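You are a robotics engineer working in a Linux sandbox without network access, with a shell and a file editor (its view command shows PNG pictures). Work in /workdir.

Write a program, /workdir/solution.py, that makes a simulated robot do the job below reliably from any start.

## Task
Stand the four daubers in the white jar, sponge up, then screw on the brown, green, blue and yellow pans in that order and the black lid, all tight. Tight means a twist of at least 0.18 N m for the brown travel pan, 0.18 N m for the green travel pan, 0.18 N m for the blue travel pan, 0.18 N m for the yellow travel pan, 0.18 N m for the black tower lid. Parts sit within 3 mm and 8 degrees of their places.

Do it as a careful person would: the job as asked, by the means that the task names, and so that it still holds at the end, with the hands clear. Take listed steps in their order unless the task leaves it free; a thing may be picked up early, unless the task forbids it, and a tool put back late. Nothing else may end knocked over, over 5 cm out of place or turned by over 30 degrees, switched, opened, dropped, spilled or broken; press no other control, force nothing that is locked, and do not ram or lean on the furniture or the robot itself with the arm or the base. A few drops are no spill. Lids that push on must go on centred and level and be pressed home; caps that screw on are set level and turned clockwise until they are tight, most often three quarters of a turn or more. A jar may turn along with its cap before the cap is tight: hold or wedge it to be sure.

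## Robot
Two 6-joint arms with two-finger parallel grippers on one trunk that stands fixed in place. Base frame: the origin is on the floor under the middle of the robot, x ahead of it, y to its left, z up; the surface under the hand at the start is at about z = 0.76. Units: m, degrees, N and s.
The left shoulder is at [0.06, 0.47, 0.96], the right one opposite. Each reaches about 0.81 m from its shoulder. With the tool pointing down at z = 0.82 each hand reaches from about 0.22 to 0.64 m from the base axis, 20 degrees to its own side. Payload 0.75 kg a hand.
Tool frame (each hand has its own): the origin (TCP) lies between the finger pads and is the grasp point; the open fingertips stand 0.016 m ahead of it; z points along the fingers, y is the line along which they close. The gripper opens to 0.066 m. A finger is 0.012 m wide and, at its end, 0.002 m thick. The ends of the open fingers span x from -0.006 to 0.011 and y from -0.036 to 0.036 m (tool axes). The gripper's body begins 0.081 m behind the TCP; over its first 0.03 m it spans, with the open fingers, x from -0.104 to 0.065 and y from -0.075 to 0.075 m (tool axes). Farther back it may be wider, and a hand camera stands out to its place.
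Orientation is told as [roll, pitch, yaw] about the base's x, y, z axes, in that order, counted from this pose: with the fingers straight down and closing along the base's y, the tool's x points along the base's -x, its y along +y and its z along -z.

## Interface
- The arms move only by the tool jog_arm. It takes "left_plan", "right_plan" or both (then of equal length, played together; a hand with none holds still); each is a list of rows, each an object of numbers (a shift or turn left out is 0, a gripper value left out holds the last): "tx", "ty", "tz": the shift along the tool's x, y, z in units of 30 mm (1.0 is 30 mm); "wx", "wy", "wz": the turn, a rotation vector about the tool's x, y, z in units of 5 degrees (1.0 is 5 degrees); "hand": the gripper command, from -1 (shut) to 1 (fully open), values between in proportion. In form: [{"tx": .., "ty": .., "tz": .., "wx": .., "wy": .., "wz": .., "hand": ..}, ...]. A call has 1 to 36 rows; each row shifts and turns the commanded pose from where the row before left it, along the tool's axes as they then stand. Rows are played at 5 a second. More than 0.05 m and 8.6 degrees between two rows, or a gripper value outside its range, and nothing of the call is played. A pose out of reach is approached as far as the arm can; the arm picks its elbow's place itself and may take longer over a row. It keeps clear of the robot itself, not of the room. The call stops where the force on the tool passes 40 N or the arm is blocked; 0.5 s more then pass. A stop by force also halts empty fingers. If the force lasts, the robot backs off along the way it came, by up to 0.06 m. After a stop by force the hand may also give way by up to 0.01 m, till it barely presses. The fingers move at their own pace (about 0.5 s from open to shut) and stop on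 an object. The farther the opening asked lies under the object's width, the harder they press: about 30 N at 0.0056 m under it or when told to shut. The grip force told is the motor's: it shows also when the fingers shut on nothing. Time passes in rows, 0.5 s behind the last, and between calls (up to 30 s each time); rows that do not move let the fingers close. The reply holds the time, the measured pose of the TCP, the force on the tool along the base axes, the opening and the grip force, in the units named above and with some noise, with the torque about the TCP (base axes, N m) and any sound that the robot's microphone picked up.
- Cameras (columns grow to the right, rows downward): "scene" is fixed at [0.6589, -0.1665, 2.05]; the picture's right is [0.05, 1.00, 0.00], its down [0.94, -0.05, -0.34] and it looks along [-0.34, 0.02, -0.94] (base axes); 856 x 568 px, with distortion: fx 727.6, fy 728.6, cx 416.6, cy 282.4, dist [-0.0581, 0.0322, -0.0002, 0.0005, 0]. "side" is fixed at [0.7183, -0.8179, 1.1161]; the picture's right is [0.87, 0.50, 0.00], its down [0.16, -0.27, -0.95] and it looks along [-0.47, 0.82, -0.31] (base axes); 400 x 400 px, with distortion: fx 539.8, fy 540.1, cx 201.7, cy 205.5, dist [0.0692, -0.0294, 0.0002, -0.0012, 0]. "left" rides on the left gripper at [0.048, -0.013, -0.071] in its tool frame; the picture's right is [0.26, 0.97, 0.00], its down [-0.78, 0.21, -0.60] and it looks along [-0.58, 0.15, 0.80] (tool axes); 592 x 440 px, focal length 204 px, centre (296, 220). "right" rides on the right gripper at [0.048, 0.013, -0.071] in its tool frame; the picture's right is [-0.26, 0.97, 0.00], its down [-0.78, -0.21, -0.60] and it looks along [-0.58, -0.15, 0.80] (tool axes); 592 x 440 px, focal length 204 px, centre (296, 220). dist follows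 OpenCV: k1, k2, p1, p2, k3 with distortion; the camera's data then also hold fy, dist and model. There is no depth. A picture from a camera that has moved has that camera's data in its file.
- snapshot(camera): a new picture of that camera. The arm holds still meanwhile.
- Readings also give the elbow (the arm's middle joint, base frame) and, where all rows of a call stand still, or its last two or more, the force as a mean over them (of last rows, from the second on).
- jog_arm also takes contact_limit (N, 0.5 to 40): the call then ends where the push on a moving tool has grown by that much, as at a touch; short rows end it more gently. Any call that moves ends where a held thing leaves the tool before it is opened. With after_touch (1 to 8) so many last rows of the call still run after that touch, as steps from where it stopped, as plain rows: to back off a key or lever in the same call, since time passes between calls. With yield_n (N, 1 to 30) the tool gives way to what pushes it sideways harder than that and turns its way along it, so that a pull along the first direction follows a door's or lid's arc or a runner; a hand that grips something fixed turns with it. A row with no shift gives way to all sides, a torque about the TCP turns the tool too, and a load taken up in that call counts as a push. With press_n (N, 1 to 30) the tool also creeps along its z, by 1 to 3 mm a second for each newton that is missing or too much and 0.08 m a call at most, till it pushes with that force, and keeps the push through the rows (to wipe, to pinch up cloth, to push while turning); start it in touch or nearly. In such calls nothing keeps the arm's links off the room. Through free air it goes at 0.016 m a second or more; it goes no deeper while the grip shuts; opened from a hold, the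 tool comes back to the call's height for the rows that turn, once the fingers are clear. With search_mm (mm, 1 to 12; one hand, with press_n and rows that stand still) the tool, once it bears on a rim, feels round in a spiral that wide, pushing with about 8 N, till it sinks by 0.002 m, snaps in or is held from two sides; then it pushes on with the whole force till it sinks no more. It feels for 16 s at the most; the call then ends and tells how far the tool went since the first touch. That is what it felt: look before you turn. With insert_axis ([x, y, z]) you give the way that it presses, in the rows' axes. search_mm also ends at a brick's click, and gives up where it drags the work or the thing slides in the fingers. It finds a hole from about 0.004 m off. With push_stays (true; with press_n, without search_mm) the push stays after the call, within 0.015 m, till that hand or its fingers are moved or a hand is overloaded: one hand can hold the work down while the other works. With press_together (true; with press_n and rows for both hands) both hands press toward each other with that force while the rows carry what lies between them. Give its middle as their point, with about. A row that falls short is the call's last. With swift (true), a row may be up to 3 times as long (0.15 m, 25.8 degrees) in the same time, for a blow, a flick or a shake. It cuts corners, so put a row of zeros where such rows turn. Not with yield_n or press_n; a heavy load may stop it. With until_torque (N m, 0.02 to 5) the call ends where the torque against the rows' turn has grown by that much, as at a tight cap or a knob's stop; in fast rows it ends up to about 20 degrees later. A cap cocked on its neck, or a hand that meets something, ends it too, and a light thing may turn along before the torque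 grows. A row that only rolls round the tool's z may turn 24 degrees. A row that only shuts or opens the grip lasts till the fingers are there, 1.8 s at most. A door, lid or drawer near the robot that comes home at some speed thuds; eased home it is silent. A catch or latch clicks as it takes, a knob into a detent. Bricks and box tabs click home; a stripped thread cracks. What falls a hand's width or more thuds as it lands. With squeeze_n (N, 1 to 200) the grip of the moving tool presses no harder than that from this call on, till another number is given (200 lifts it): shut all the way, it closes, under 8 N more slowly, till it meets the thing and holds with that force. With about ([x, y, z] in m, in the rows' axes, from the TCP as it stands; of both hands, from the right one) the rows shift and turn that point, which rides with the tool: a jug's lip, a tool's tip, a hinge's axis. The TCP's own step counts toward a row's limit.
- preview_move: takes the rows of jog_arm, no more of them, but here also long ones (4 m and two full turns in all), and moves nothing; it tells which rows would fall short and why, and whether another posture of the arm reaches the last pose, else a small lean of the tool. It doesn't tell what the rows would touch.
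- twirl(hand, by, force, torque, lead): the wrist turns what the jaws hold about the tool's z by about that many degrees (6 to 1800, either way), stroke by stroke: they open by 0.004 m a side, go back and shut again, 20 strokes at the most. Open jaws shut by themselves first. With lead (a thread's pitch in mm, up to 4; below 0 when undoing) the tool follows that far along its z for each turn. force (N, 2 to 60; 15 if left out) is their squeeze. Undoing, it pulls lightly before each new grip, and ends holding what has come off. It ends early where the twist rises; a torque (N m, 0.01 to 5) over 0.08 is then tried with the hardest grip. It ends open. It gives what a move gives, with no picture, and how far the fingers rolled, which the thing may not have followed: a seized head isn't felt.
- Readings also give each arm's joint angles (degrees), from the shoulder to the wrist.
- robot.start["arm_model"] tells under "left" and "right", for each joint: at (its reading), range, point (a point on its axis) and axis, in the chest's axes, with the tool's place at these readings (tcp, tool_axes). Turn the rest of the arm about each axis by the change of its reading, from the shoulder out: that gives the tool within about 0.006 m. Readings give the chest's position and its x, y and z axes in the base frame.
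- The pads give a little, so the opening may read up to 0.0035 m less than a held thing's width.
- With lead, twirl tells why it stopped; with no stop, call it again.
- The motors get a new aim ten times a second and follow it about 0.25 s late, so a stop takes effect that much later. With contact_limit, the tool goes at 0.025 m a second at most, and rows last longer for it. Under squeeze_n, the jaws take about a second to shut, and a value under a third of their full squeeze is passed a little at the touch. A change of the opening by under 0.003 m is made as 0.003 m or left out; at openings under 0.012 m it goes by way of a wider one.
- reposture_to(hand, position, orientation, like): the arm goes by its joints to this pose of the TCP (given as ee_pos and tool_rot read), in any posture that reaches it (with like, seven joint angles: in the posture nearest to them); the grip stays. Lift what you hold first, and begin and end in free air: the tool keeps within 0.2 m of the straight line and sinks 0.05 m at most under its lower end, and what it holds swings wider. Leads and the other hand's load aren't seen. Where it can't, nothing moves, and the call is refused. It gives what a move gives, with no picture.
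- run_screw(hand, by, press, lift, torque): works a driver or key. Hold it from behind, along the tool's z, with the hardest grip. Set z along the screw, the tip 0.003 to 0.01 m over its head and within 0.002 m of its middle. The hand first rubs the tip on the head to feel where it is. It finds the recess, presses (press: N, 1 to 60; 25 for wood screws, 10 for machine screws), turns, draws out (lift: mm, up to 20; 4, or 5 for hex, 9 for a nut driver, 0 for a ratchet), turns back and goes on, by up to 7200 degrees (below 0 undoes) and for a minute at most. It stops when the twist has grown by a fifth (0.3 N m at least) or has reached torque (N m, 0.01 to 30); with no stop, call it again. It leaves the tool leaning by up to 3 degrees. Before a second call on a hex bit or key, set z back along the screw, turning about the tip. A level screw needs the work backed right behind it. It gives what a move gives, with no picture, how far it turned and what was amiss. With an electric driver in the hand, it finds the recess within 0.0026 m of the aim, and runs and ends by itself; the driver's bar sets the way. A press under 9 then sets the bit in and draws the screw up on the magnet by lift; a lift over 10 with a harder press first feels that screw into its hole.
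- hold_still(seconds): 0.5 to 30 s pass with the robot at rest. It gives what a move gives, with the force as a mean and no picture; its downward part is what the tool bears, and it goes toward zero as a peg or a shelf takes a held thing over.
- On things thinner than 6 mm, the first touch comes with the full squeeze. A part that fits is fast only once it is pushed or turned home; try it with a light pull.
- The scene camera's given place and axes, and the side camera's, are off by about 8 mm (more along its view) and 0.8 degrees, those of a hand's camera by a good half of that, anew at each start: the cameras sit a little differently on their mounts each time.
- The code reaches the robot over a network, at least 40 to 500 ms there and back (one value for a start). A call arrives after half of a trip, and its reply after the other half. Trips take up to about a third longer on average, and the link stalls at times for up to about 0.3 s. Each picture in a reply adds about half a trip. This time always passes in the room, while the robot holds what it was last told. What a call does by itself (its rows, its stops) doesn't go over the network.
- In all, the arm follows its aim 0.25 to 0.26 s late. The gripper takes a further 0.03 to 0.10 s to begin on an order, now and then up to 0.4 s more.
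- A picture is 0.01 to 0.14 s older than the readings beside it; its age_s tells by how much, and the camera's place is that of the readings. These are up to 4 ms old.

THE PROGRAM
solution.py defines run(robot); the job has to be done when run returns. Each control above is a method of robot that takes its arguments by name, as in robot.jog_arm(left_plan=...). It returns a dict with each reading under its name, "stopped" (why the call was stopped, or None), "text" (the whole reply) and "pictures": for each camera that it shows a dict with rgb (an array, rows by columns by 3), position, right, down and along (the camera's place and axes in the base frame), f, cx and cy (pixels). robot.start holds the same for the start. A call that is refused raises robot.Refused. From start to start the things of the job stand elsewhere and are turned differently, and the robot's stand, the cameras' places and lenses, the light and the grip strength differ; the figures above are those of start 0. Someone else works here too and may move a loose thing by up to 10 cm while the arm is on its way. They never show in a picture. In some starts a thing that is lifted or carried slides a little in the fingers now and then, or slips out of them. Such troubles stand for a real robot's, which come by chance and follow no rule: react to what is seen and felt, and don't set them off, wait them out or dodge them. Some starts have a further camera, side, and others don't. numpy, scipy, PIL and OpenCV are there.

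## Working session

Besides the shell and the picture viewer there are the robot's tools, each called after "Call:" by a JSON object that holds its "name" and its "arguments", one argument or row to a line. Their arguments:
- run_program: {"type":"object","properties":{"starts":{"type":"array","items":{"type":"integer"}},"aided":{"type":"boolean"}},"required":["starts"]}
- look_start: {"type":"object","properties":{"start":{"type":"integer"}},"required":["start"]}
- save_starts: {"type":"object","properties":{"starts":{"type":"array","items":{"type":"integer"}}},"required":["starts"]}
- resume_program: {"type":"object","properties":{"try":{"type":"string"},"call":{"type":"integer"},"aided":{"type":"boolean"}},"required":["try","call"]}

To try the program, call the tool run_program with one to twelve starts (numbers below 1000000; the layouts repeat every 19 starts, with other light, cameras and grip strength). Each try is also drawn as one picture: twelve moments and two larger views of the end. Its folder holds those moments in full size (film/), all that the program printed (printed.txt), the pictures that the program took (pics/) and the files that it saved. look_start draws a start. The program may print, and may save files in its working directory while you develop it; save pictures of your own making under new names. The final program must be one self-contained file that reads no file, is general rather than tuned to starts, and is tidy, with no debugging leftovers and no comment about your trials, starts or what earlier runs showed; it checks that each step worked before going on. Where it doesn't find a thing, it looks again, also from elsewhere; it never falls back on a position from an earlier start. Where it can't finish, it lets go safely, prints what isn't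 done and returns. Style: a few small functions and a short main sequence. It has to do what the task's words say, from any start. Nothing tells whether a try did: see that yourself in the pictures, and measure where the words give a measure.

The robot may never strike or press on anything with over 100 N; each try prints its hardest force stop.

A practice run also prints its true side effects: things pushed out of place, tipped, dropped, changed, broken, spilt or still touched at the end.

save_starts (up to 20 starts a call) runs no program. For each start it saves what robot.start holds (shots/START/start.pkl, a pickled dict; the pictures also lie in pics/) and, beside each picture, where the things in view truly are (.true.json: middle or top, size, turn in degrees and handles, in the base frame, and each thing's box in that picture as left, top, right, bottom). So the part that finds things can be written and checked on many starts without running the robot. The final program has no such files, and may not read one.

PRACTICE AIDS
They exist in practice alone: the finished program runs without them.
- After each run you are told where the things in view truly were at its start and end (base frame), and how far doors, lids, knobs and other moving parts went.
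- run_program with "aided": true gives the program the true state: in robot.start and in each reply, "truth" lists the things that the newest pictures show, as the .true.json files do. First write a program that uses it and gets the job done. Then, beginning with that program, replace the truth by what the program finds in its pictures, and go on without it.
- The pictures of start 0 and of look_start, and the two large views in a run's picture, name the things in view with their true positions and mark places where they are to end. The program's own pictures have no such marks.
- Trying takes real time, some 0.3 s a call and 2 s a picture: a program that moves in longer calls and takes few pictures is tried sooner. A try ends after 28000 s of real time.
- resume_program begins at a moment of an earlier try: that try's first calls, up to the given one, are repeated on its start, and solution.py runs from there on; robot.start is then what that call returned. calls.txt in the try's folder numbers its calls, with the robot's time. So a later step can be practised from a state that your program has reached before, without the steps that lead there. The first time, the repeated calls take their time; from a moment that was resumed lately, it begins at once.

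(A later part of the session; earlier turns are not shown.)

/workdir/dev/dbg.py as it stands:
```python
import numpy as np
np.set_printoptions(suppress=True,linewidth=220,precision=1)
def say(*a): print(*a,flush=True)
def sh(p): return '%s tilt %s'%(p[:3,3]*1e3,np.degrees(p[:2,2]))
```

```bash
cd /workdir/dev; wc -l p?_*.py; cat p1_geom.py p2_arm.py
```

```text
  304 p1_geom.py
  289 p2_arm.py
  134 p3_parts.py
  102 p4_find.py
  124 p5_plan.py
  276 p6_handle.py
  275 p7_job.py
 1504 total
import cv2
import numpy as np
from scipy.optimize import least_squares
from scipy.spatial.transform import Rotation
from dbg import *  #dbg

# ---------------------------------------------------------------- geometry
# All places are kept in the board's frame: origin in the middle of its top face, axes near the base's.

UP = np.array([0.0, 0.0, 1.0])
DOWNWARD = np.diag([-1.0, 1.0, -1.0])
BOARD_TOP, BOARD_THICK, BOARD_HALF = 0.766, 0.006, np.array([0.11, 0.26])
PITCH, GRID_FIRST, GRID_LAST = 0.02, np.array([-0.095, -0.25]), np.array([0.105, 0.25])


def turn(vector):
    return Rotation.from_rotvec(vector).as_matrix()


def turn_of(matrix):
    return Rotation.from_matrix(matrix).as_rotvec()


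def yaw(degrees):
    return turn(UP * np.radians(degrees))


def norm(v):
    return float(np.linalg.norm(v))


def unit(v):
    return v / np.linalg.norm(v, axis=-1, keepdims=True)


def frame(rotation, place):
    pose = np.eye(4)
    pose[:3, :3], pose[:3, 3] = rotation, place
    return pose


def upright(place):
    return frame(np.eye(3), place)


def inverse(pose):
    return frame(pose[:3, :3].T, -pose[:3, :3].T @ pose[:3, 3])


def carry(pose, points):
    return np.asarray(points) @ pose[:3, :3].T + pose[:3, 3]


def nudged(pose, change):
    """The pose turned about its own origin by change[:3] and shifted by change[3:]."""
    return frame(turn(change[:3]) @ pose[:3, :3], pose[:3, 3] + change[3:])


def gauss_newton(residual, start, steps=3, delta=1e-5):
    x = np.array(start, float)
    for _ in range(steps):
        r = residual(x)
        jacobian = np.stack([(residual(x + delta * e) - r) / delta for e in np.eye(len(x))], 1)
        x -= np.linalg.lstsq(jacobian, r, rcond=None)[0]
    return x, jacobian


class View:
    """A picture, freed of distortion, with the pose of its camera."""

    def __init__(self, picture):
        self.f, self.centre = picture["f"], np.array([picture["cx"], picture["cy"]]) - 0.5
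        rgb = np.asarray(picture["rgb"])
        if picture.get("dist") is not None:
            lens = np.array([[self.f, 0, self.centre[0]], [0, picture["fy"], self.centre[1]], [0, 0, 1]])
            plain = lens.copy()
            plain[1, 1] = self.f
            maps = cv2.initUndistortRectifyMap(lens, np.array(picture["dist"], float), None, plain,
                                               rgb.shape[1::-1], cv2.CV_32F)
            rgb = cv2.remap(rgb, *maps, cv2.INTER_CUBIC, borderMode=cv2.BORDER_REPLICATE)
        self.rgb = rgb.astype(np.float32)
        axes = np.stack([picture[k] for k in ("right", "down", "along")], 1)
        self.told = frame(Rotation.from_matrix(axes).as_matrix(), picture["position"])
        self.pose = self.told
        self.free = np.ones(rgb.shape[:2], bool)

    def project(self, points):
        p = carry(inverse(self.pose), points)
        return p[..., :2] / np.maximum(p[..., 2:], 1e-3) * self.f + self.centre

    def rays(self, pixels):
        p = (np.asarray(pixels, float) - self.centre) / self.f
        return np.concatenate([p, np.ones_like(p[..., :1])], -1)

    def on_plane(self, pixels, height):
        rays = self.rays(pixels) @ self.pose[:3, :3].T
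        return self.pose[:3, 3] + rays * (height - self.pose[2, 3]) / np.minimum(rays[..., 2:], -1e-6)

    def sample(self, pixels, image=None):
        image = self.rgb if image is None else image
        flat = np.asarray(pixels, np.float32).reshape(-1, 2)
        padded = np.pad(flat, ((0, 256 - len(flat) % 256), (0, 0))).reshape(-1, 256, 2)
        values = cv2.remap(image, padded, None, cv2.INTER_LINEAR, borderMode=cv2.BORDER_REPLICATE)
        return values.reshape((-1,) + image.shape[2:])[:len(flat)].reshape(pixels.shape[:-1] + image.shape[2:])

    def shows(self, pixels):
        """Whether these pixels are in the picture and not behind a finger."""
        p = np.round(pixels).astype(int)
        rows, columns = self.free.shape
        inside = (p[..., 0] > 2) & (p[..., 0] < columns - 3) & (p[..., 1] > 2) & (p[..., 1] < rows - 3)
        return inside & self.free[np.clip(p[..., 1], 0, rows - 1), np.clip(p[..., 0], 0, columns - 1)]


# ---------------------------------------------------------------- the board's grid tells where a camera is

def ridge_points(view):
    """Pixels on thin bright lines, and the direction of the line at each."""
    grey = np.log(cv2.GaussianBlur(view.rgb.mean(2), (0, 0), 1.2) + 12)
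    gx, gy, xx, xy, yy = (cv2.Sobel(grey, cv2.CV_32F, i, j) / (8 if i + j == 1 else 4)
                          for i, j in ((1, 0), (0, 1), (2, 0), (1, 1), (0, 2)))
    gap = np.hypot((xx - yy) / 2, xy)
    bend = (xx + yy) / 2 - gap
    angle = 0.5 * np.arctan2(2 * xy, xx - yy)
    nx, ny = -np.sin(angle), np.cos(angle)
    shift = -(gx * nx + gy * ny) / np.minimum(bend, -1e-6)
    keep = (bend < -0.005) & (gap > -0.25 * bend) & (np.abs(shift) < 0.55) & view.free
    rows, columns = np.nonzero(keep)
    normal = np.stack([nx[keep], ny[keep]], 1)
    pixels = np.stack([columns, rows], 1) + normal * shift[keep][:, None]
    one, other = view.sample(pixels[None] + np.array([3, -3])[:, None, None] * normal, grey)
    even = np.abs(one - other) < 1.2 * (grey[keep] - (one + other) / 2)
    even &= view.shows(pixels) & (grey[keep] > np.log(45))
    return pixels[even], (normal[:, ::-1] * [1, -1])[even]


def line_misses(view, pose, rays, family, lines):
    """Distance in pixels from each ray to its grid line (family 0: x is constant, 1: y is)."""
    normals = np.zeros_like(rays)
    normals[np.arange(len(rays)), family] = pose[2, 3]
    normals[:, 2] = lines - pose[:3, 3][family]
    normals = normals @ pose[:3, :3]
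    return view.f * (normals * rays).sum(1) / np.hypot(normals[:, 0], normals[:, 1])


def square_up(view, pixels, along, rough):
    """Each point's family of lines, or -1. A rough pose is first turned till the lines run along the axes."""
    rays, start, change = view.rays(pixels), view.pose, np.zeros(3)

    def skews(x):
        axes = (turn(x) @ start[:3, :3])[[1, 0]]
        towards = unit(axes[:, None, :2] - rays[:, :2] * axes[:, None, 2:])
        return towards[..., 0] * along[:, 1] - towards[..., 1] * along[:, 0]

    for width in (0.15, 0.1, 0.07, 0.05) if rough else ():
        off = np.abs(skews(change))
        family, index = off.argmin(0), np.arange(len(pixels))
        weight = 1 / (1 + (off.min(0) / width) ** 2) / np.sqrt(len(pixels))
        change, _ = gauss_newton(lambda x: np.r_[weight * skews(x)[family, index], 0.02 * x], change, 2)
    view.pose = nudged(start, np.r_[change, 0, 0, 0])
    off = np.abs(skews(change))
    return np.where(off.min(0) < 0.2, off.argmin(0), -1)


def match_pitch(view, pixels, family):
    """Raise or lower and shift the view's pose till the lines fall on the grid."""
    spots = view.on_plane(pixels, 0)[:, :2]
    values, middle = spots[np.arange(len(spots)), family], np.median(spots, 0)
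    weight = np.exp(-((spots - middle) ** 2).sum(1) / (2 * 0.08 ** 2))
    height = view.pose[2, 3]
    scales = 1 + np.linspace(-1, 1, 81) * min(0.3, 0.03 / height)
    waves = weight * np.exp(2j * np.pi / PITCH * scales[:, None] * (values - middle[family]))
    sums = np.stack([waves[:, family == k].sum(1) for k in (0, 1)], 1)
    best = np.argmax(np.abs(sums).sum(1))
    place = view.pose[:3, 3]
    scaled = middle + scales[best] * (place[:2] - middle)
    scaled += GRID_FIRST - middle - np.angle(sums[best]) * PITCH / (2 * np.pi)
    scaled -= np.round((scaled - place[:2]) / PITCH) * PITCH
    view.pose = frame(view.pose[:3, :3], np.r_[scaled, height * scales[best]])


def fit_lines(view, pixels, family):
    """Fit the pose to the nearest grid lines; gives the points that lie on one and the pose's spread."""
    rays, index = view.rays(pixels), np.arange(len(pixels))
    for width, radius in ((2.5, 0.06), (2.0, 0.09), (1.5, 0.14), (1.0, 0.3), (0.7, 1.0), (0.6, 1.0)):
        spots = view.on_plane(pixels, 0)[:, :2]
        first, start = GRID_FIRST[family], view.pose
        lines = first + np.round((spots[index, family] - first) / PITCH) * PITCH
        miss = line_misses(view, start, rays, family, lines)
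        weight = np.exp(-((spots - np.median(spots, 0)) ** 2).sum(1) / (2 * radius ** 2)) / (1 + (miss / width) ** 2)
        change, jacobian = gauss_newton(lambda x: np.r_[
            weight * line_misses(view, nudged(start, x), rays, family, lines), x * [30, 30, 30, 200, 200, 200]],
            np.zeros(6), 2)
        view.pose = nudged(start, change)
    return np.abs(miss) < 0.7, np.sqrt(np.diag(np.linalg.inv(jacobian.T @ jacobian)))


def fit_grid(view, margin):
    """Correct view.pose by the grid, up to whole squares; tells whether enough of the grid was seen."""
    start = view.pose
    pixels, along = ridge_points(view)
    spots = view.on_plane(pixels, 0)
    square = view.f * PITCH * start[2, 3] / ((spots - start[:3, 3]) ** 2).sum(1)
    keep = (np.abs(spots[:, :2]) < BOARD_HALF + margin).all(1) & (square > 6)
    pixels, along = pixels[keep], along[keep]
    for rough in ((False, True) if margin < 0.01 else (True,)):
        view.pose = start
        if len(pixels) < 150:
            break
        family = square_up(view, pixels, along, rough)
        if min((family == 0).sum(), (family == 1).sum()) < 50:
            continue
        if rough:
            match_pitch(view, pixels[family >= 0], family[family >= 0])
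        on_line, spread = fit_lines(view, pixels[family >= 0], family[family >= 0])
        drift = np.median(view.on_plane(pixels, 0) - spots[keep], 0)[:2]
        view.pose[:2, 3] -= np.round(drift / PITCH) * PITCH
        counts = np.bincount(family[family >= 0][on_line], minlength=2)
        view.stats = (rough, counts, on_line.mean(), np.degrees(spread[:3].max()), 1000 * spread[3:].max())  #dbg
        if on_line.mean() > 0.5 and counts.min() > 40 and spread[:3].max() < 0.008 and spread[3:].max() < 0.004:
            return True
    view.pose = start
    return False


def board_outline():
    """Points along the board's edge and the outward direction at each."""
    places, normals = [], []
    for axis, count in ((0, 40), (1, 24)):
        for sign in (-1, 1):
            spots = np.zeros((count, 3))
            spots[:, axis] = sign * BOARD_HALF[axis]
            spots[:, 1 - axis] = np.linspace(-0.97, 0.97, count) * BOARD_HALF[1 - axis]
            places.append(spots)
            normals.append(np.tile(np.eye(3)[axis] * sign, (count, 1)))
    return np.vstack(places), np.vstack(normals)


def outline_score(view, shifts, degrees=0.0):
    """How much brighter it is inside the board's outline than outside, for each shift of that outline."""
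    places, normals = np.array(board_outline()) @ yaw(degrees).T
    places = places + np.c_[shifts, np.zeros(len(shifts))][:, None]
    inner, outer = (view.project(places + sign * 0.0045 * normals) for sign in (-1, 1))
    image = np.log(cv2.GaussianBlur(view.rgb[..., 0], (0, 0), 1.0) + 10)
    rise = np.clip(view.sample(inner, image) - view.sample(outer, image), -0.2, 0.5)
    return (rise * (view.shows(inner) & view.shows(outer))).mean(1)


def lattice(xs, ys):
    return np.stack(np.meshgrid(xs, ys, indexing="ij"), -1).reshape(-1, 2)


def fit_board(view):
    """Correct a rough view.pose by the grid and by the board's outline; tells whether that worked."""
    if not fit_grid(view, 0.03):
        return False
    shifts = lattice(np.arange(-3, 4), np.arange(-3, 4)) * PITCH
    scores = outline_score(view, shifts)
    view.pose[:2, 3] -= shifts[scores.argmax()]
    best, second = np.sort(scores)[:-3:-1]
    view.margin = (best, second)  #dbg
    return best - second > 0.015 and fit_grid(view, 0.005)


def find_board(view):
    """The board's pose in the base frame, from a view of the whole table; None if it isn't seen."""
    view.pose = nudged(view.told, np.r_[0, 0, 0, 0, 0, -BOARD_TOP])
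    shifts = lattice(np.arange(0.2, 0.6, 0.006), np.arange(-0.35, 0.35, 0.006))
    scores = {degrees: outline_score(view, shifts, degrees) for degrees in np.arange(-14, 15, 2)}
    degrees = max(scores, key=lambda d: scores[d].max())
    board = frame(yaw(degrees), np.r_[shifts[scores[degrees].argmax()], BOARD_TOP])
    view.pose = inverse(board) @ view.told
    view.margin = scores[degrees].max()  #dbg
    if scores[degrees].max() < 0.12:
        return None
    fit_outline(view)
    return board


def find_edges(view, image, pixels, normals, reach):
    """The steepest rise of the image near each pixel along its normal, and how steep that is."""
    offsets = np.arange(-reach - 1.5, reach + 1.6, 0.5)
    values = view.sample(pixels[:, None] + offsets[:, None] * normals[:, None], image)
    slope = np.maximum(2 * np.gradient(values, axis=1), 1e-3)
    peak = offsets[(slope * np.exp(-(offsets / (1.2 * reach)) ** 2) * (np.abs(offsets) <= reach)).argmax(1)]
    weight = slope ** 3 * (np.abs(offsets - peak[:, None]) <= 1.5)
    return pixels + (weight @ offsets / weight.sum(1))[:, None] * normals, slope[offsets == peak[:, None]]


def fit_outline(view):
    """Correct a far camera's pose by the board's edges."""
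    (places, outward), start, change = board_outline(), view.pose, np.zeros(6)
    image = cv2.GaussianBlur(view.rgb[..., 0], (0, 0), 1.2)
    normals = unit(view.project(places - 0.001 * outward) - view.project(places))

    def seen(x):
        view.pose = nudged(start, x)
        return view.project(places)

    for reach in (14, 10, 6, 3):
        found, slope = find_edges(view, image, seen(change), normals, reach)
        for width in (reach / 2, reach / 4, reach / 8):
            weight = np.minimum(1, slope / 5) / np.sqrt(1 + (((seen(change) - found) * normals).sum(1) / width) ** 2)
            change, _ = gauss_newton(lambda x: np.r_[weight * ((seen(x) - found) * normals).sum(1), x / 0.01], change, 1)
    seen(change)
from p1_geom import *
import copy, itertools

# ---------------------------------------------------------------- the arms

JOINTS = [0, 1, 3, 4, 5, 6]
LIMITS = np.radians([[-165, -95, 22, -165, 14, -171], [165, 66, 165, 165, 120, 171]])
FRICTION = np.radians([0.23, 0.65, 0.42, 0.09, 0.07, 0.2])
TIP = np.array([0, 0, 0.02])
MOUNTS = {"left": frame(turn([-0.5437, -0.4185, 1.2641]), [0.04829, -0.01288, -0.07107]),
          "right": frame(turn([-0.4483, -0.5821, 1.7592]), [0.04805, 0.0129, -0.07119])}
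FINGER = np.array([[13.2, 11.8, -8], [8.8, 0, 16], [-1.6, 0, 16], [-16.1, 3.9, -25]]) / 1000


class Chain:
    """Forward and inverse kinematics of one arm, in the base frame."""

    def __init__(self, model, chest):
        self.at = np.radians(model["at"])[JOINTS]
        self.points = np.array(model["point"])[JOINTS] + chest
        self.axes = unit(np.array(model["axis"])[JOINTS])
        axes = Rotation.from_matrix(np.array(model["tool_axes"]).T).as_matrix()
        self.tool = frame(axes, np.array(model["tcp"]) + chest)
        upper, fore, self.hand = np.linalg.norm(np.diff([*self.points[[1, 2, 4]], self.tool[:3, 3]], axis=0), axis=1)
        self.reach = upper + fore

    def forward(self, angles):
        """The tool's pose, and how it turns and shifts with each joint."""
        pose, axes, points = np.eye(4), [], []
        turns = turn(self.axes * (angles - self.at)[:, None])
        for axis, point, rotation in zip(self.axes, self.points, turns):
            axes.append(pose[:3, :3] @ axis)
            points.append(carry(pose, point))
            pose = pose @ frame(rotation, point - rotation @ point)
        pose = pose @ self.tool
        return pose, np.c_[axes, np.cross(axes, pose[:3, 3] - np.array(points))].T

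    def solve(self, goal, angles):
        """Joint angles near the given ones for this tool pose, or None."""
        for _ in range(40):
            pose, jacobian = self.forward(angles)
            miss = np.r_[turn_of(goal[:3, :3] @ pose[:3, :3].T), goal[:3, 3] - pose[:3, 3]]
            if norm(miss) < 1e-6:
                return angles
            step = np.linalg.solve(jacobian.T @ jacobian + 1e-6 * np.eye(6), jacobian.T @ miss)
            angles = angles + step * min(1, 0.4 / np.abs(step).max())
        return None


def read_pose(reply, side):
    rotation = Rotation.from_euler("xyz", reply[side + "_tool_rot"], degrees=True).as_matrix()
    return frame(rotation @ DOWNWARD, reply[side + "_ee_pos"])


def rows_between(a, b):
    """The row from one pose to the next; halved where it would be too long."""
    step = inverse(a) @ b
    values = np.r_[step[:3, 3] / 0.03, np.degrees(turn_of(step[:3, :3])) / 5]
    if max(norm(values[:3]), norm(values[3:])) > 1.65:
        middle = nudged(a, change_between(a, b) / 2)
        return rows_between(a, middle) + rows_between(middle, b)
    return [dict(zip(("tx", "ty", "tz", "wx", "wy", "wz"), values.tolist()))]


def change_between(a, b):
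    return np.r_[turn_of(b[:3, :3] @ a[:3, :3].T), b[:3, 3] - a[:3, 3]]


def eased(rows):
    """Shares of a way that takes so many rows at full pace, starting and ending gently."""
    count = int(np.ceil(rows)) + 2
    pace = np.minimum(1, np.minimum((np.arange(count) + 1) / 2, (count - np.arange(count)) ** 2 / 9))
    return np.cumsum(pace) / pace.sum()


def finger_outlines(side, opening):
    """The edges of both fingers as the hand's camera sees them, in the tool's frame."""
    sign = 1 if side == "right" else -1
    return [(FINGER + [0, opening / 2, 0]) * [1, s * sign, 1] for s in (1, -1)]


def fit_mount(views, side, opening):
    """The camera's pose in the tool's frame, from the open fingers' edges in a few pictures; or None."""
    view = copy.copy(views[0])
    grey = cv2.GaussianBlur(np.max([v.rgb.mean(2) for v in views], 0), (0, 0), 0.9)
    edges = [(a + (b - a) * share, (b - a) * np.sign(a[1])) for outline in finger_outlines(side, opening)
             for a, b in zip(outline, outline[1:]) for share in np.linspace(0.15, 0.85, 12)]
    points, along = np.array(edges).transpose(1, 0, 2)
    view.pose = mount = MOUNTS[side]
    normals = unit(view.project(points + along * 1e-3) - view.project(points))[:, ::-1] * [-1, 1]
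    shifts = np.array(list(itertools.product(np.arange(-0.016, 0.0161, 0.001), repeat=3)))
    pixels, image = view.project(points - shifts[:, None]), np.log(cv2.GaussianBlur(grey, (0, 0), 1.2) + 8)
    steps = view.sample(pixels + 3 * normals, image) - view.sample(pixels - 3 * normals, image)
    change = np.r_[0, 0, 0, shifts[np.clip(steps, -0.3, 0.6).mean(1).argmax()]]

    def seen(x):
        view.pose = nudged(mount, x)
        return view.project(points)

    for reach in (5, 3.5, 3):
        offsets = np.linspace(-reach, reach, 33)
        values = view.sample(seen(change)[:, None] + offsets[:, None] * normals[:, None], grey)
        slope = np.maximum(np.gradient(values, axis=1), 1e-3) ** 3
        found = seen(change) + (slope @ offsets / slope.sum(1))[:, None] * normals
        clear = values[:, -1] > 1.5 * values[:, 0] + 8
        fit = least_squares(lambda x: np.r_[((seen(x) - found) * normals).sum(1) * clear / 0.6,
                                            x / np.repeat([0.005, 0.005], 3)], change, loss="soft_l1", x_scale=0.001)
        change = fit.x
    good = clear & (np.abs(fit.fun[:-6]) < 1)
    return nudged(mount, change) if good.reshape(6, -1).mean(1).min() > 0.4 else None


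class Trouble(Exception):
    """A step did not work out."""


class Arm:
    """One arm, steered in the board's frame. Each look at the grid improves its calibration."""

    def __init__(self, robot, side):
        self.robot, self.side, self.sign = robot, side, 1 if side == "left" else -1
        self.chain = Chain(robot.start["arm_model"][side], np.array(robot.start["chest position"]))
        self.base, self.mount = upright(-UP * BOARD_TOP), MOUNTS[side]
        self.errors, self.looks, self.rest = np.zeros(12), [], np.zeros(6)
        self.slack, self.landings = np.zeros(6), 0
        self.load, self.release = None, 0.066
        self.read(robot.start)

    def read(self, reply):
        self.reply, self.told = reply, read_pose(reply, self.side)
        angles = np.radians(reply[self.side + "_joint angles"])[JOINTS]
        solved = self.chain.solve(self.told, angles)
        self.angles = angles if solved is None else solved
        self.opening = reply[self.side + "_gripper_width"]

    def model(self, angles, errors):
        """The tool's true pose for these joint readings."""
        return nudged(np.eye(4), errors[6:]) @ self.base @ self.chain.forward(angles + errors[:6])[0]

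    @property
    def pose(self):
        return nudged(self.model(self.angles, self.errors), self.rest)

    def solve(self, goal, near):
        """The joint readings at which the tool truly has this pose, or None."""
        placed = nudged(np.eye(4), self.errors[6:]) @ self.base
        angles = self.chain.solve(inverse(placed) @ nudged(goal, -self.rest), near + self.errors[:6])
        return None if angles is None else angles - self.errors[:6]

    @property
    def shoulder(self):
        return carry(self.base, self.chain.points[1])

    def spare_reach(self, goal):
        return self.chain.reach - norm(carry(goal, -UP * self.chain.hand) - self.shoulder)

    def posture(self, goal):
        """Joint readings for this pose with the wrist bent downward and each joint well in its range, or None."""
        if self.spare_reach(goal) < 0:
            return None
        way = goal[:3, 3] - self.shoulder
        angles = self.solve(goal, np.r_[-self.sign * np.arctan2(way[1], way[0]), np.radians([20, 70, 0, 70, 0])])
        if angles is None:
            return None
        if angles[4] < 0:
            angles = angles * [1, 1, 1, 1, -1, 1] + [0, 0, 0, np.pi, 0, np.pi]
        angles = (angles + np.pi) % (2 * np.pi) - np.pi
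        return angles if ((angles > LIMITS[0]) & (angles < LIMITS[1])).all() else None

    def route(self, goal, stride=0.035, swing=7.0):
        """Joint readings along the straight way to the goal."""
        start = self.pose
        bend = norm(change_between(start, goal)[:3])
        end = self.solve(goal, self.angles) if bend < 0.1 else self.posture(goal)
        if end is None:
            raise Trouble("a pose is out of reach")
        shift, sweep = goal[:3, 3] - start[:3, 3], np.abs(end - self.angles)[3:].max()
        way = [self.angles]
        for share in eased(max(norm(shift) / stride, np.degrees(max(bend, sweep)) / swing)):
            angles = self.angles + share * (end - self.angles)
            rotation = turn(self.rest[:3]) @ self.model(angles, self.errors)[:3, :3]
            way.append(self.solve(frame(rotation, start[:3, 3] + share * shift), angles))
            if way[-1] is None:
                raise Trouble("a way is out of reach")
        return way

    def jog(self, rows, **options):
        for i in range(0, len(rows), 36):
            try:
                self.read(self.robot.jog_arm(**{self.side + "_plan": rows[i:i + 36]}, **options))
            except self.robot.Refused as refusal:
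                raise Trouble(str(refusal))
            if self.reply["stopped"] or "press_n" in options:
                self.slack, self.landings = np.zeros(6), 0
            if self.reply["stopped"]:
                raise Trouble(self.reply["stopped"])

    def follow(self, way):
        """Lead the joints along this way. Each aim runs ahead by the joint's friction, and is eased at the end.

        Where the arm lands is partly chance, so the sag is taken as a running mean of the last landings.
        """
        aims, lead = [way[0] + self.slack], self.slack
        for a, b in zip(way, way[1:]):
            moving = (np.abs(b - a) > 2e-4) | (np.abs(way[-1] - a) > 5e-4) & (np.sign(b - a) == np.sign(way[-1] - a))
            lead = np.where(moving, np.sign(b - a) * FRICTION, lead)
            aims.append(b + lead)
        poses = [self.chain.forward(aim)[0] for aim in aims + [aims[-1], aims[-1], way[-1]]]
        self.jog([row for a, b in zip(poses, poses[1:]) for row in rows_between(a, b)])
        self.landings = 1 if np.abs(way[-1] - way[0])[:5].max() > 0.2 else min(self.landings + 1, 2.5)
        self.slack = (way[-1] - self.angles) * (1 - 1 / self.landings)

    def miss(self, goal):
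        """The way, in the tool's axes, from the fingertips to where the goal has them."""
        return carry(inverse(self.pose) @ goal, TIP) - TIP

    def trim(self, miss):
        """Shift the fingertips sideways by the wrist alone, which sticks less than the large joints."""
        pose, jacobian = self.chain.forward(self.angles)
        shifts = pose[:3, :3].T @ (jacobian[3:] + np.cross(jacobian[:3].T, pose[:3, :3] @ TIP).T)
        step = np.linalg.solve(shifts[:2, 3:5], miss[:2])
        self.follow([self.angles, self.angles + np.r_[0, 0, 0, np.clip(step, -0.02, 0.02), 0]])

    def move(self, goal, within=0.012, stride=0.035):
        """Go straight to the goal, and correct till the fingertips are that near (along the tool, or 1.6 mm)."""
        trace = []  #dbg
        self.follow(self.route(goal, stride))
        for attempt in range(8):
            miss, bend = self.miss(goal), norm(change_between(self.pose, goal)[:3])
            trace.append(np.round(miss * 1000, 1))  #dbg
            deep_enough = abs(miss[2]) < max(within, 0.0016) and bend < max(0.03, 5 * within)
            if deep_enough and norm(miss[:2]) < within:
                break
            if deep_enough and norm(miss[:2]) < 0.003:
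                self.trim(miss)
            elif attempt > 1 and norm(miss) > max(within, 0.01):
                raise Trouble("the %s arm is held up" % self.side)
            else:
                self.follow(self.route(goal, stride))
        if within < 0.003 and len(trace) > 3: say("   move", within * 1000, *trace, "%.1f" % np.degrees(bend))  #dbg

    def grip(self, opening, **options):
        self.jog([{"hand": float(np.clip(opening / 0.033 - 1, -1, 1))}, {}, {}], **options)

    def snapshot(self):
        view = View(self.robot.snapshot(camera=self.side)["pictures"][self.side])
        crept = view.told @ inverse(MOUNTS[self.side])
        if norm((crept - self.told)[:3, 3]) > 0.0004:
            solved = self.chain.solve(crept, self.angles)
            self.angles, self.told = (self.angles if solved is None else solved), crept
        self.place_view(view)
        return view

    def place_view(self, view):
        """Give the view its expected pose, and mask the fingers in it."""
        hidden, view.pose = np.zeros(view.free.shape, np.uint8), self.mount
        for outline in finger_outlines(self.side, self.opening):
            outer, tip, heel, inner = view.project(outline)
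            corners = [tip + 12 * (outer - tip), tip, heel, heel + 5 * (inner - heel)]
            corners.append([corners[0][0], corners[3][1]])
            cv2.fillPoly(hidden, [np.round(corners).astype(np.int32)], 1)
        view.free, view.pose = cv2.dilate(hidden, np.ones((7, 7))) == 0, self.pose @ self.mount

    def look(self):
        """A picture with its camera's pose corrected by the grid, where that is in view."""
        view = self.snapshot()
        expected = view.pose
        if fit_grid(view, 0.005) and norm((view.pose - expected)[:3, 3]) < 0.008:
            self.learn(view)
        else:
            view.pose = expected
            say("   (no grid)")  #dbg
        self.robot.note(pose=view.pose, tool=self.pose, mount=self.mount, opening=self.opening, side=self.side)  #dbg
        if norm((view.pose - expected)[:3, 3]) > 0.0015: say("   look", self.robot.pics, (view.pose - expected)[:3, 3] * 1000)  #dbg
        return view

    def learn(self, view):
        seen = view.pose @ inverse(self.mount)
        self.looks = [(angles, pose) for angles, pose in self.looks if norm(angles - self.angles) > 0.06][-24:]
        self.looks.append((self.angles, seen))
        scale = np.repeat([0.002, 0.0005], 3)
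        doubt = np.r_[[0.01] * 3, [0.05] * 3, 0.005, 0.005, 0.02, [0.02] * 3]

        def misses(x):
            return np.array([change_between(self.model(angles, x), pose) / scale for angles, pose in self.looks])

        weight = 1 / np.sqrt(1 + (misses(self.errors) ** 2).mean(1, keepdims=True) / 9 * (len(self.looks) > 4))
        self.errors, _ = gauss_newton(lambda x: np.r_[(weight * misses(x)).ravel(), x / doubt], self.errors, 2)
        self.rest = change_between(self.model(self.angles, self.errors), seen)
```

```bash
cd /workdir/dev; cat p5_plan.py p6_handle.py
```

```text
from p4_find import *

# ---------------------------------------------------------------- grips and ways that keep clear of things

ROLL_AXIS = 0.003
HOVER = 0.055
# For each kind: the height on its axis at which it is gripped, and the opening with which the fingers come.
GRIPS = {"jar": (0.014, 0.066), "dauber": (0.0185, 0.026), "cap": (0.0095, 0.066)}
Grip = collections.namedtuple("Grip", "along opening lean")


def box(low, high, step=0.012):
    sides = [np.linspace(a, b, int((b - a) / step) + 2) for a, b in zip(low, high)]
    return np.stack(np.meshgrid(*sides), -1).reshape(-1, 3)


HAND_BODY = np.vstack([
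    box([-0.022, -0.075, -0.1], [0.028, 0.075, -0.07]), box([0.04, -0.026, -0.087], [0.065, 0.026, -0.062]),
    box([-0.022, -0.025, -0.2], [0.028, 0.025, -0.1], 0.025),
    box([-0.021, -0.021, -0.023], [0.021, 0.021, 0]) @ turn([0, np.radians(25), 0]).T + [-0.0825, 0, -0.105]])
FINGER_BODY = np.array([(x, y, z) for z, back, front, thick in (
    (16, -4, 10, 3), (10, -6, 11, 5), (4, -8, 12, 8), (-8, -11, 14, 13), (-25, -17, 18, 18), (-45, -20, 25, 25))
    for x in np.linspace(back, front, 4) for y in (0, thick)]) / 1000
# The robot keeps this box round its hand off the platform that carries the arms.
HAND_GUARD, PLATFORM_FRONT, PLATFORM_TOP = box([-0.043, -0.075, -0.13], [0.047, 0.075, -0.05], 0.1), 0.159, 0.85


def pointing(place, azimuth, lean=0.0):
    """The tool's pose with its fingers down and then leaned toward the azimuth."""
    return frame(yaw(azimuth) @ turn([0, -np.radians(lean), 0]) @ DOWNWARD, place)


def raised(pose, rise):
    return upright(UP * rise) @ pose


def grip_pose(pose, grip, azimuth):
    """Where the tool is when it holds a part that has this pose."""
    return pose @ pointing(UP * grip.along, azimuth, grip.lean) @ upright([-ROLL_AXIS, 0, -0.012])


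def fingers(opening):
    one = FINGER_BODY + [0, opening / 2, 0]
    return np.vstack([one, one * [1, -1, 1]])


def shell(part):
    """Points round the foot and the top of a part."""
    ring = np.array([yaw(degrees)[:, 0] for degrees in range(0, 360, 30)]) * radius(part.kind)
    return carry(part.pose, np.vstack([ring - UP * part.level, ring + UP * height(part.kind)]))


def gap_to(points, parts):
    """The least distance from these points to the parts, each taken as upright columns."""
    gap = 1.0
    for part in parts:
        top = shell(part)[:, 2].max()
        for middle in np.linspace(part.foot, part.top, 1 if part.tilt < 3 else 3):
            aside = np.hypot(*(points - middle)[:, :2].T) - radius(part.kind)
            gap = min(gap, np.maximum(aside, points[:, 2] - top).min())
    return gap


def clearance(arm, tool, opening, parts):
    """How far the hand stays from the parts, the board and the robot's platform."""
    body = carry(tool, HAND_BODY)
    guard = carry(inverse(arm.base) @ tool, HAND_GUARD)
    off_platform = np.maximum(guard[:, 0] - PLATFORM_FRONT, guard[:, 2] - PLATFORM_TOP).min()
    off_board = np.maximum(body[:, 2], (np.abs(body[:, :2]) - BOARD_HALF).max(1)).min()
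    return min(gap_to(np.vstack([body, carry(tool, fingers(opening))]), parts), off_platform, off_board,
               body[:, 2].min() + BOARD_THICK)


def best_azimuth(arm, part, grip, others, spare=0.045):
    """The best way round to have this grip on the part, within reach and clear of the others; or None."""
    ranked = []
    for azimuth in range(0, 360, 180 if part.tilt > 45 else 15):
        tool = grip_pose(part.pose, grip, azimuth)
        gap = clearance(arm, tool, grip.opening, others) if arm.spare_reach(tool) > spare else 0
        if gap > 0.003:
            tips_and_sight = carry(tool, [[0, grip.opening / 2, 0], [0, -grip.opening / 2, 0], [-0.06, 0, 0]])
            outside = sum(norm(beyond_board(point)) for point in tips_and_sight)
            backward = tool[:2, 0] @ unit((tool[:3, 3] - arm.shoulder)[:2])
            ranked.append((3 * backward + 100 * outside - 1000 * min(gap, 0.012), azimuth, tool))
    for _, azimuth, tool in sorted(ranked, key=lambda r: r[0]):
        if all(arm.posture(raised(tool, rise)) is not None for rise in (0, HOVER + 0.015)):
            return azimuth
    return None


def grip_for(part, lean=0.0):
    along, opening = GRIPS.get(part.kind, GRIPS["cap"])
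    return Grip(0.012 if part.tilt > 45 else along, opening, lean)


def travel(arm, goal, parts, within=0.012):
    """Take the hand and its load to the goal, passing over all the parts."""
    start, end = arm.pose, arm.posture(goal)
    if end is None:
        raise Trouble("a pose is out of the %s arm's reach" % arm.side)
    if norm((goal - start)[:2, 3]) > 0.012 or norm(change_between(start, goal)[:3]) > 0.1:
        points = np.vstack([HAND_BODY, fingers(arm.opening)] + ([shell(arm.load)] if arm.load else []))
        hang = max(-(points @ arm.model(angles, arm.errors)[2, :3]).min() for angles in np.linspace(arm.angles, end, 9))
        level = hang + max([0.0] + [part.top[2] for part in parts]) + 0.012
        if start[2, 3] < level - 0.003:
            arm.move(raised(start, level - start[2, 3]), 0.005)
        if goal[2, 3] < level - 0.003:
            arm.move(raised(goal, level - goal[2, 3]))
    arm.move(goal, within)


def lower(arm, goal):
    """Go down to the goal, or till the load bears on something."""
    stalls = 0
    while stalls < 2 and arm.pose[2, 3] > goal[2, 3] + 0.0015:
        before = arm.pose[2, 3]
        step = min(before - goal[2, 3], 0.008)
        arm.follow(arm.route(raised(goal, before - goal[2, 3] - step), 0.012))
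        stalls = stalls + 1 if before - arm.pose[2, 3] < 0.3 * step else 0


def heading(arm, place):
    way = place - arm.shoulder
    return np.degrees(np.arctan2(way[1], way[0]))
from p5_plan import *

# ---------------------------------------------------------------- getting ready, and looking over the table

CAPS = ["brown", "green", "blue", "yellow", "lid"]
FIRST_LEVEL, TIER = 0.0292, 0.014


class Job:
    """The arms, what is done so far, and where the parts were last seen."""

    def __init__(self, robot):
        self.robot, self.left, self.right = robot, Arm(robot, "left"), Arm(robot, "right")
        self.scene_pose, self.tower, self.loose = None, None, []
        self.daubers_in, self.caps_on, self.caps_tight = 0, 0, 0

    def others(self, part=None):
        return [other for other in self.loose + [self.tower] if other is not None and other is not part]

    def replace(self, old, new):
        if old is self.tower:
            self.tower = new
        else:
            self.loose = [part for part in self.loose if part is not old] + ([new] if new else [])
        return new


def cap_level(index):
    return FIRST_LEVEL + index * TIER


def park(arm, parts):
    """Take the arm out of the scene camera's view."""
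    goal = arm.base @ pointing([0.24, arm.sign * 0.44, 1.03], 0)
    if norm((goal - arm.pose)[:3, 3]) > 0.05:
        if arm.pose[2, 3] < 0.12:
            arm.move(raised(arm.pose, min(0.03, 0.12 - arm.pose[2, 3])))
        travel(arm, goal, parts, 0.03)


def scene_view(job):
    for arm in (job.right, job.left):
        park(arm, job.others())
    view = View(job.robot.snapshot(camera="scene")["pictures"]["scene"])
    if job.scene_pose is not None:
        view.pose = job.scene_pose
    return view


def calibrate(arm):
    """Find the hand camera's mount and the arm's errors from looks at the board."""
    taken = []
    for x, y, z, azimuth in [(-0.06, 0.17, 0.15, 30), (-0.03, 0.19, 0.12, 75), (-0.05, 0.2, 0.12, 10),
                             (-0.06, 0.12, 0.13, 50), (0, 0.21, 0.17, 100), (-0.07, 0.16, 0.19, 0)]:
        goal = pointing([x, arm.sign * y, z], -arm.sign * azimuth)
        if arm.posture(goal) is None:
            continue
        arm.move(goal)
        taken.append((arm.snapshot(), arm.angles))
        mount = fit_mount([view for view, _ in taken], arm.side, arm.opening) if len(taken) > 2 else None
        if mount is None:
            continue
        arm.mount, now = mount, arm.angles
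        for view, arm.angles in taken:
            arm.place_view(view)
            if fit_board(view):
                arm.learn(view)
        arm.angles = now
        say("calibrated", arm.side, len(taken), len(arm.looks), (mount - MOUNTS[arm.side])[:3, 3] * 1000, np.degrees(arm.errors[:9]), arm.errors[9:] * 1000)  #dbg
        if len(arm.looks) > 1:
            return
    raise Trouble("the %s hand's camera could not be calibrated" % arm.side)


def get_ready(job):
    view = scene_view(job)
    board = find_board(view)
    if board is None:
        raise Trouble("the board was not found")
    for arm in (job.left, job.right):
        if len(arm.looks) < 2:
            arm.base = inverse(board)
            calibrate(arm)
            park(arm, [])
    job.scene_pose = view.pose


def sweep(job):
    """Views of the board and its surroundings from the hands."""
    for arm in (job.right, job.left):
        for y in (0.28, 0.14, 0.0):
            goal = pointing([-0.02, arm.sign * y, 0.2], 0)
            if arm.posture(goal) is not None:
                travel(arm, goal, job.others())
                yield arm.look()
        park(arm, job.others())


def survey(job):
    """Find the tower and the loose parts; where the scene camera misses one, look from the hands as well."""
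    top, level = (CAPS[job.caps_on - 1], cap_level(job.caps_on - 1)) if job.caps_on else ("jar", 0.0)
    wanted = {top: 1, "dauber": 4 - job.daubers_in, **{kind: 1 for kind in CAPS[job.caps_on:]}}
    found = []
    for view in itertools.chain([scene_view(job)], sweep(job)):
        for kind in wanted:
            for part in find_parts(kind, view, level if kind == top else 0.0) if wanted[kind] else ():
                if wanted[kind] and all(norm((part.top - other.top)[:2]) > max(radius(other.kind), 0.012) for other in found):
                    found.append(part)
                    wanted[kind] -= 1
        if not wanted[top]:
            job.tower = next(part for part in found if part.kind == top)
            job.loose = [part for part in found if part is not job.tower]
        if not any(wanted.values()):
            break
    say("survey", *["%s%s%s" % (p.kind[:3], (p.foot[:2] * 1000).round().astype(int), "t%d" % p.tilt if p.tilt > 3 else "") for p in found], {k: n for k, n in wanted.items() if n})  #dbg
    for arm in (job.right, job.left):
        park(arm, job.others())
    if wanted[top]:
        raise Trouble("the jar was not found")


# ---------------------------------------------------------------- taking parts and putting them down

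def seen_again(view, part):
    """The part as this view shows it, near where it was."""
    found = sorted(find_parts(part.kind, view, part.level), key=lambda other: norm((other.top - part.top)[:2]))
    if not found or norm((found[0].top - part.top)[:2]) > (0.025 if part.kind == "dauber" else 0.12):
        raise Trouble("the %s is not where it was" % part.kind)
    say("   seen", part.kind, sh(found[0].pose), "moved", (found[0].pose - part.pose)[:3, 3] * 1000)  #dbg
    return found[0]


def sits_well(arm, view):
    """Whether the load is still where it was gripped; if so, its place in the fingers is measured anew."""
    load, expected = arm.load, arm.pose @ arm.load.pose
    pose, quality = fit_part("sponge" if load.kind == "dauber" else load.kind, view, expected, HELD, (8, 5, 3, 2))
    say("   load", arm.robot.pics, sh(inverse(arm.pose) @ pose), "was", sh(load.pose), "q %.2f" % quality)  #dbg
    if quality < 0.5 or norm((pose - expected)[:3, 3]) > 0.002:
        return False
    arm.load = load.at(inverse(arm.pose) @ pose)
    return True


def look_with_load(arm):
    view = arm.look()
    if not sits_well(arm, view):
        raise Trouble("the %s has slipped in the fingers" % arm.load.kind)
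    return view


def holds(arm, kind):
    return abs(arm.opening - 2 * radius(kind) + 0.0015) < 0.003


def take(job, arm, part, grip, azimuth):
    """Look at the part from above the grip and lift it. If it lies otherwise or is gripped badly, it stays."""
    if abs(arm.opening - grip.opening) > 0.003:
        arm.grip(grip.opening)
    travel(arm, raised(grip_pose(part.pose, grip, azimuth), HOVER), job.others())
    seen = job.replace(part, seen_again(arm.look(), part))
    if norm((seen.pose - part.pose)[:3, 3]) > 0.007 or seen.pose[:3, 2] @ part.pose[:3, 2] < 0.995:
        return seen
    tool = grip_pose(seen.pose, grip, azimuth)
    arm.move(raised(tool, height(seen.kind) + 0.006 - grip.along + 0.006), 0.0012)
    arm.move(raised(tool, 0.006), 0.005, 0.012)
    arm.move(tool, 0.001, 0.012)
    arm.grip(0, squeeze_n=15 if seen.kind == "dauber" else 200)
    say("   grip", arm.opening, arm.reply[arm.side + "_gripper_force"], arm.miss(tool) * 1000)  #dbg
    if not holds(arm, seen.kind) or abs(arm.miss(tool)[2]) > 0.0028:
        arm.grip(grip.opening, squeeze_n=200)
        arm.move(raised(arm.pose, 0.03), 0.008, 0.012)
        say("   bad grip")  #dbg
        return seen
    in_hand = inverse(arm.pose) @ seen.pose
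    in_hand[1, 3] -= carry(in_hand, UP * grip.along)[1]
    arm.load, arm.release = seen.at(in_hand), grip.opening
    job.replace(seen, None)
    arm.move(raised(arm.pose, 0.02), 0.008, 0.012)
    return seen


def tool_for(arm, pose, like):
    """The tool's pose, turned as little as may be from the given one, at which its load has this pose."""
    axis = like[:3, :3] @ arm.load.pose[:3, 2]
    rotation = turn(np.cross(axis, pose[:3, 2])) @ like[:3, :3]
    return frame(rotation, pose[:3, 3] - rotation @ arm.load.pose[:3, 3])


def let_go(arm):
    arm.grip(arm.release, squeeze_n=200)
    arm.load = None
    arm.move(raised(arm.pose, 0.03), 0.008, 0.012)


def put_down(job, arm, goal, like):
    """Set the load down with the goal's pose, the tool being about as given."""
    travel(arm, raised(like, 0.03), job.others(), 0.004)
    sits_well(arm, arm.look())
    lower(arm, raised(tool_for(arm, goal.pose, like), -0.001))
    let_go(arm)
    if job.tower is None:
        job.tower = goal
    else:
        job.loose.append(goal)


def free_spots(job, part, room, fits):
    """Places on the board with that much room round them for which the test holds, the roomiest first."""
    spots = at_height(lattice(np.arange(-0.075, 0.076, 0.015), np.arange(-0.225, 0.226, 0.015)), 0)
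    gaps = np.array([gap_to(spot[None], job.others(part)) for spot in spots]) - radius(part.kind)
    costs = np.array([fits(spot) for spot in spots]) - 2 * np.minimum(gaps, 0.045)
    return [spots[i] for i in np.argsort(costs) if gaps[i] > room and np.isfinite(costs[i])]


def builder_cost(job, spot):
    """How awkward a spot is for the right hand to work at from straight above."""
    away, ahead = norm((spot - job.right.shoulder)[:2]), carry(inverse(job.right.base), spot)[0]
    return np.inf if away > 0.57 or ahead < 0.27 else max(away - 0.49, 0) + max(0.31 - ahead, 0)


def upright_grip(job, part):
    """The azimuth at which the right hand can take the part along its axis, or None."""
    return None if part.tilt > 45 else best_azimuth(job.right, part, grip_for(part), job.others(part))


def plan_move(job, part, spots):
    """An arm, a grip, its azimuth, and the part's and the tool's pose at one of the spots."""
    others = job.others(part)
    for spare, lean in itertools.product((0.075, 0.025), (45, -45, 90, -90) if part.tilt > 45 else (0, 12, 24, 36)):
        grip = grip_for(part, lean)
        rests = [lying(azimuth) for azimuth in range(0, 360, 45)] if abs(lean) == 90 else [np.eye(3)]
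        for arm in (job.right, job.left):
            azimuth = best_azimuth(arm, part, grip, others, spare)
            for spot, rest in itertools.product(spots, rests) if azimuth is not None else ():
                goal = part.at(frame(rest, spot + UP * (radius(part.kind) if abs(lean) == 90 else part.level)))
                there = best_azimuth(arm, goal, grip, others, spare)
                if there is not None and can_go_on(job, goal, others):
                    return arm, grip, azimuth, goal, grip_pose(goal.pose, grip, there)
    raise Trouble("there is no way to move the %s" % part.kind)


def can_go_on(job, part, others):
    leans = (45, -45) if part.tilt > 45 else (0,)
    return any(best_azimuth(job.right, part, grip_for(part, lean), others) is not None for lean in leans)


def move_part(job, part, spots):
    """Bring the part to one of the spots, upright if that can be done; gives it as it is then."""
    arm, grip, azimuth, goal, tool = plan_move(job, part, spots)
    say("move", part.kind, arm.side, grip, azimuth, "to", goal.foot * 1000)  #dbg
    park(job.left if arm is job.right else job.right, job.others())
    seen = take(job, arm, part, grip, azimuth)
    if not arm.load:
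        return seen
    put_down(job, arm, goal, tool)
    return goal


def fetch(job, kind):
    """Get a part of this kind into the right hand, held along its axis."""
    parts = [part for part in job.loose if part.kind == kind]
    if not parts:
        raise Trouble("no loose %s was found" % kind)
    part = min(parts, key=lambda part: (upright_grip(job, part) is None, norm(part.foot - job.tower.foot)))
    for _ in range(8):
        azimuth = upright_grip(job, part)
        if azimuth is None:
            here = part.foot
            part = move_part(job, part, free_spots(
                job, part, 0.02, lambda spot: builder_cost(job, spot) + 0.3 * norm(spot - here)))
        else:
            park(job.left, job.others())
            part = take(job, job.right, part, grip_for(part), azimuth)
            if job.right.load:
                return
    raise Trouble("the %s could not be taken" % kind)
```

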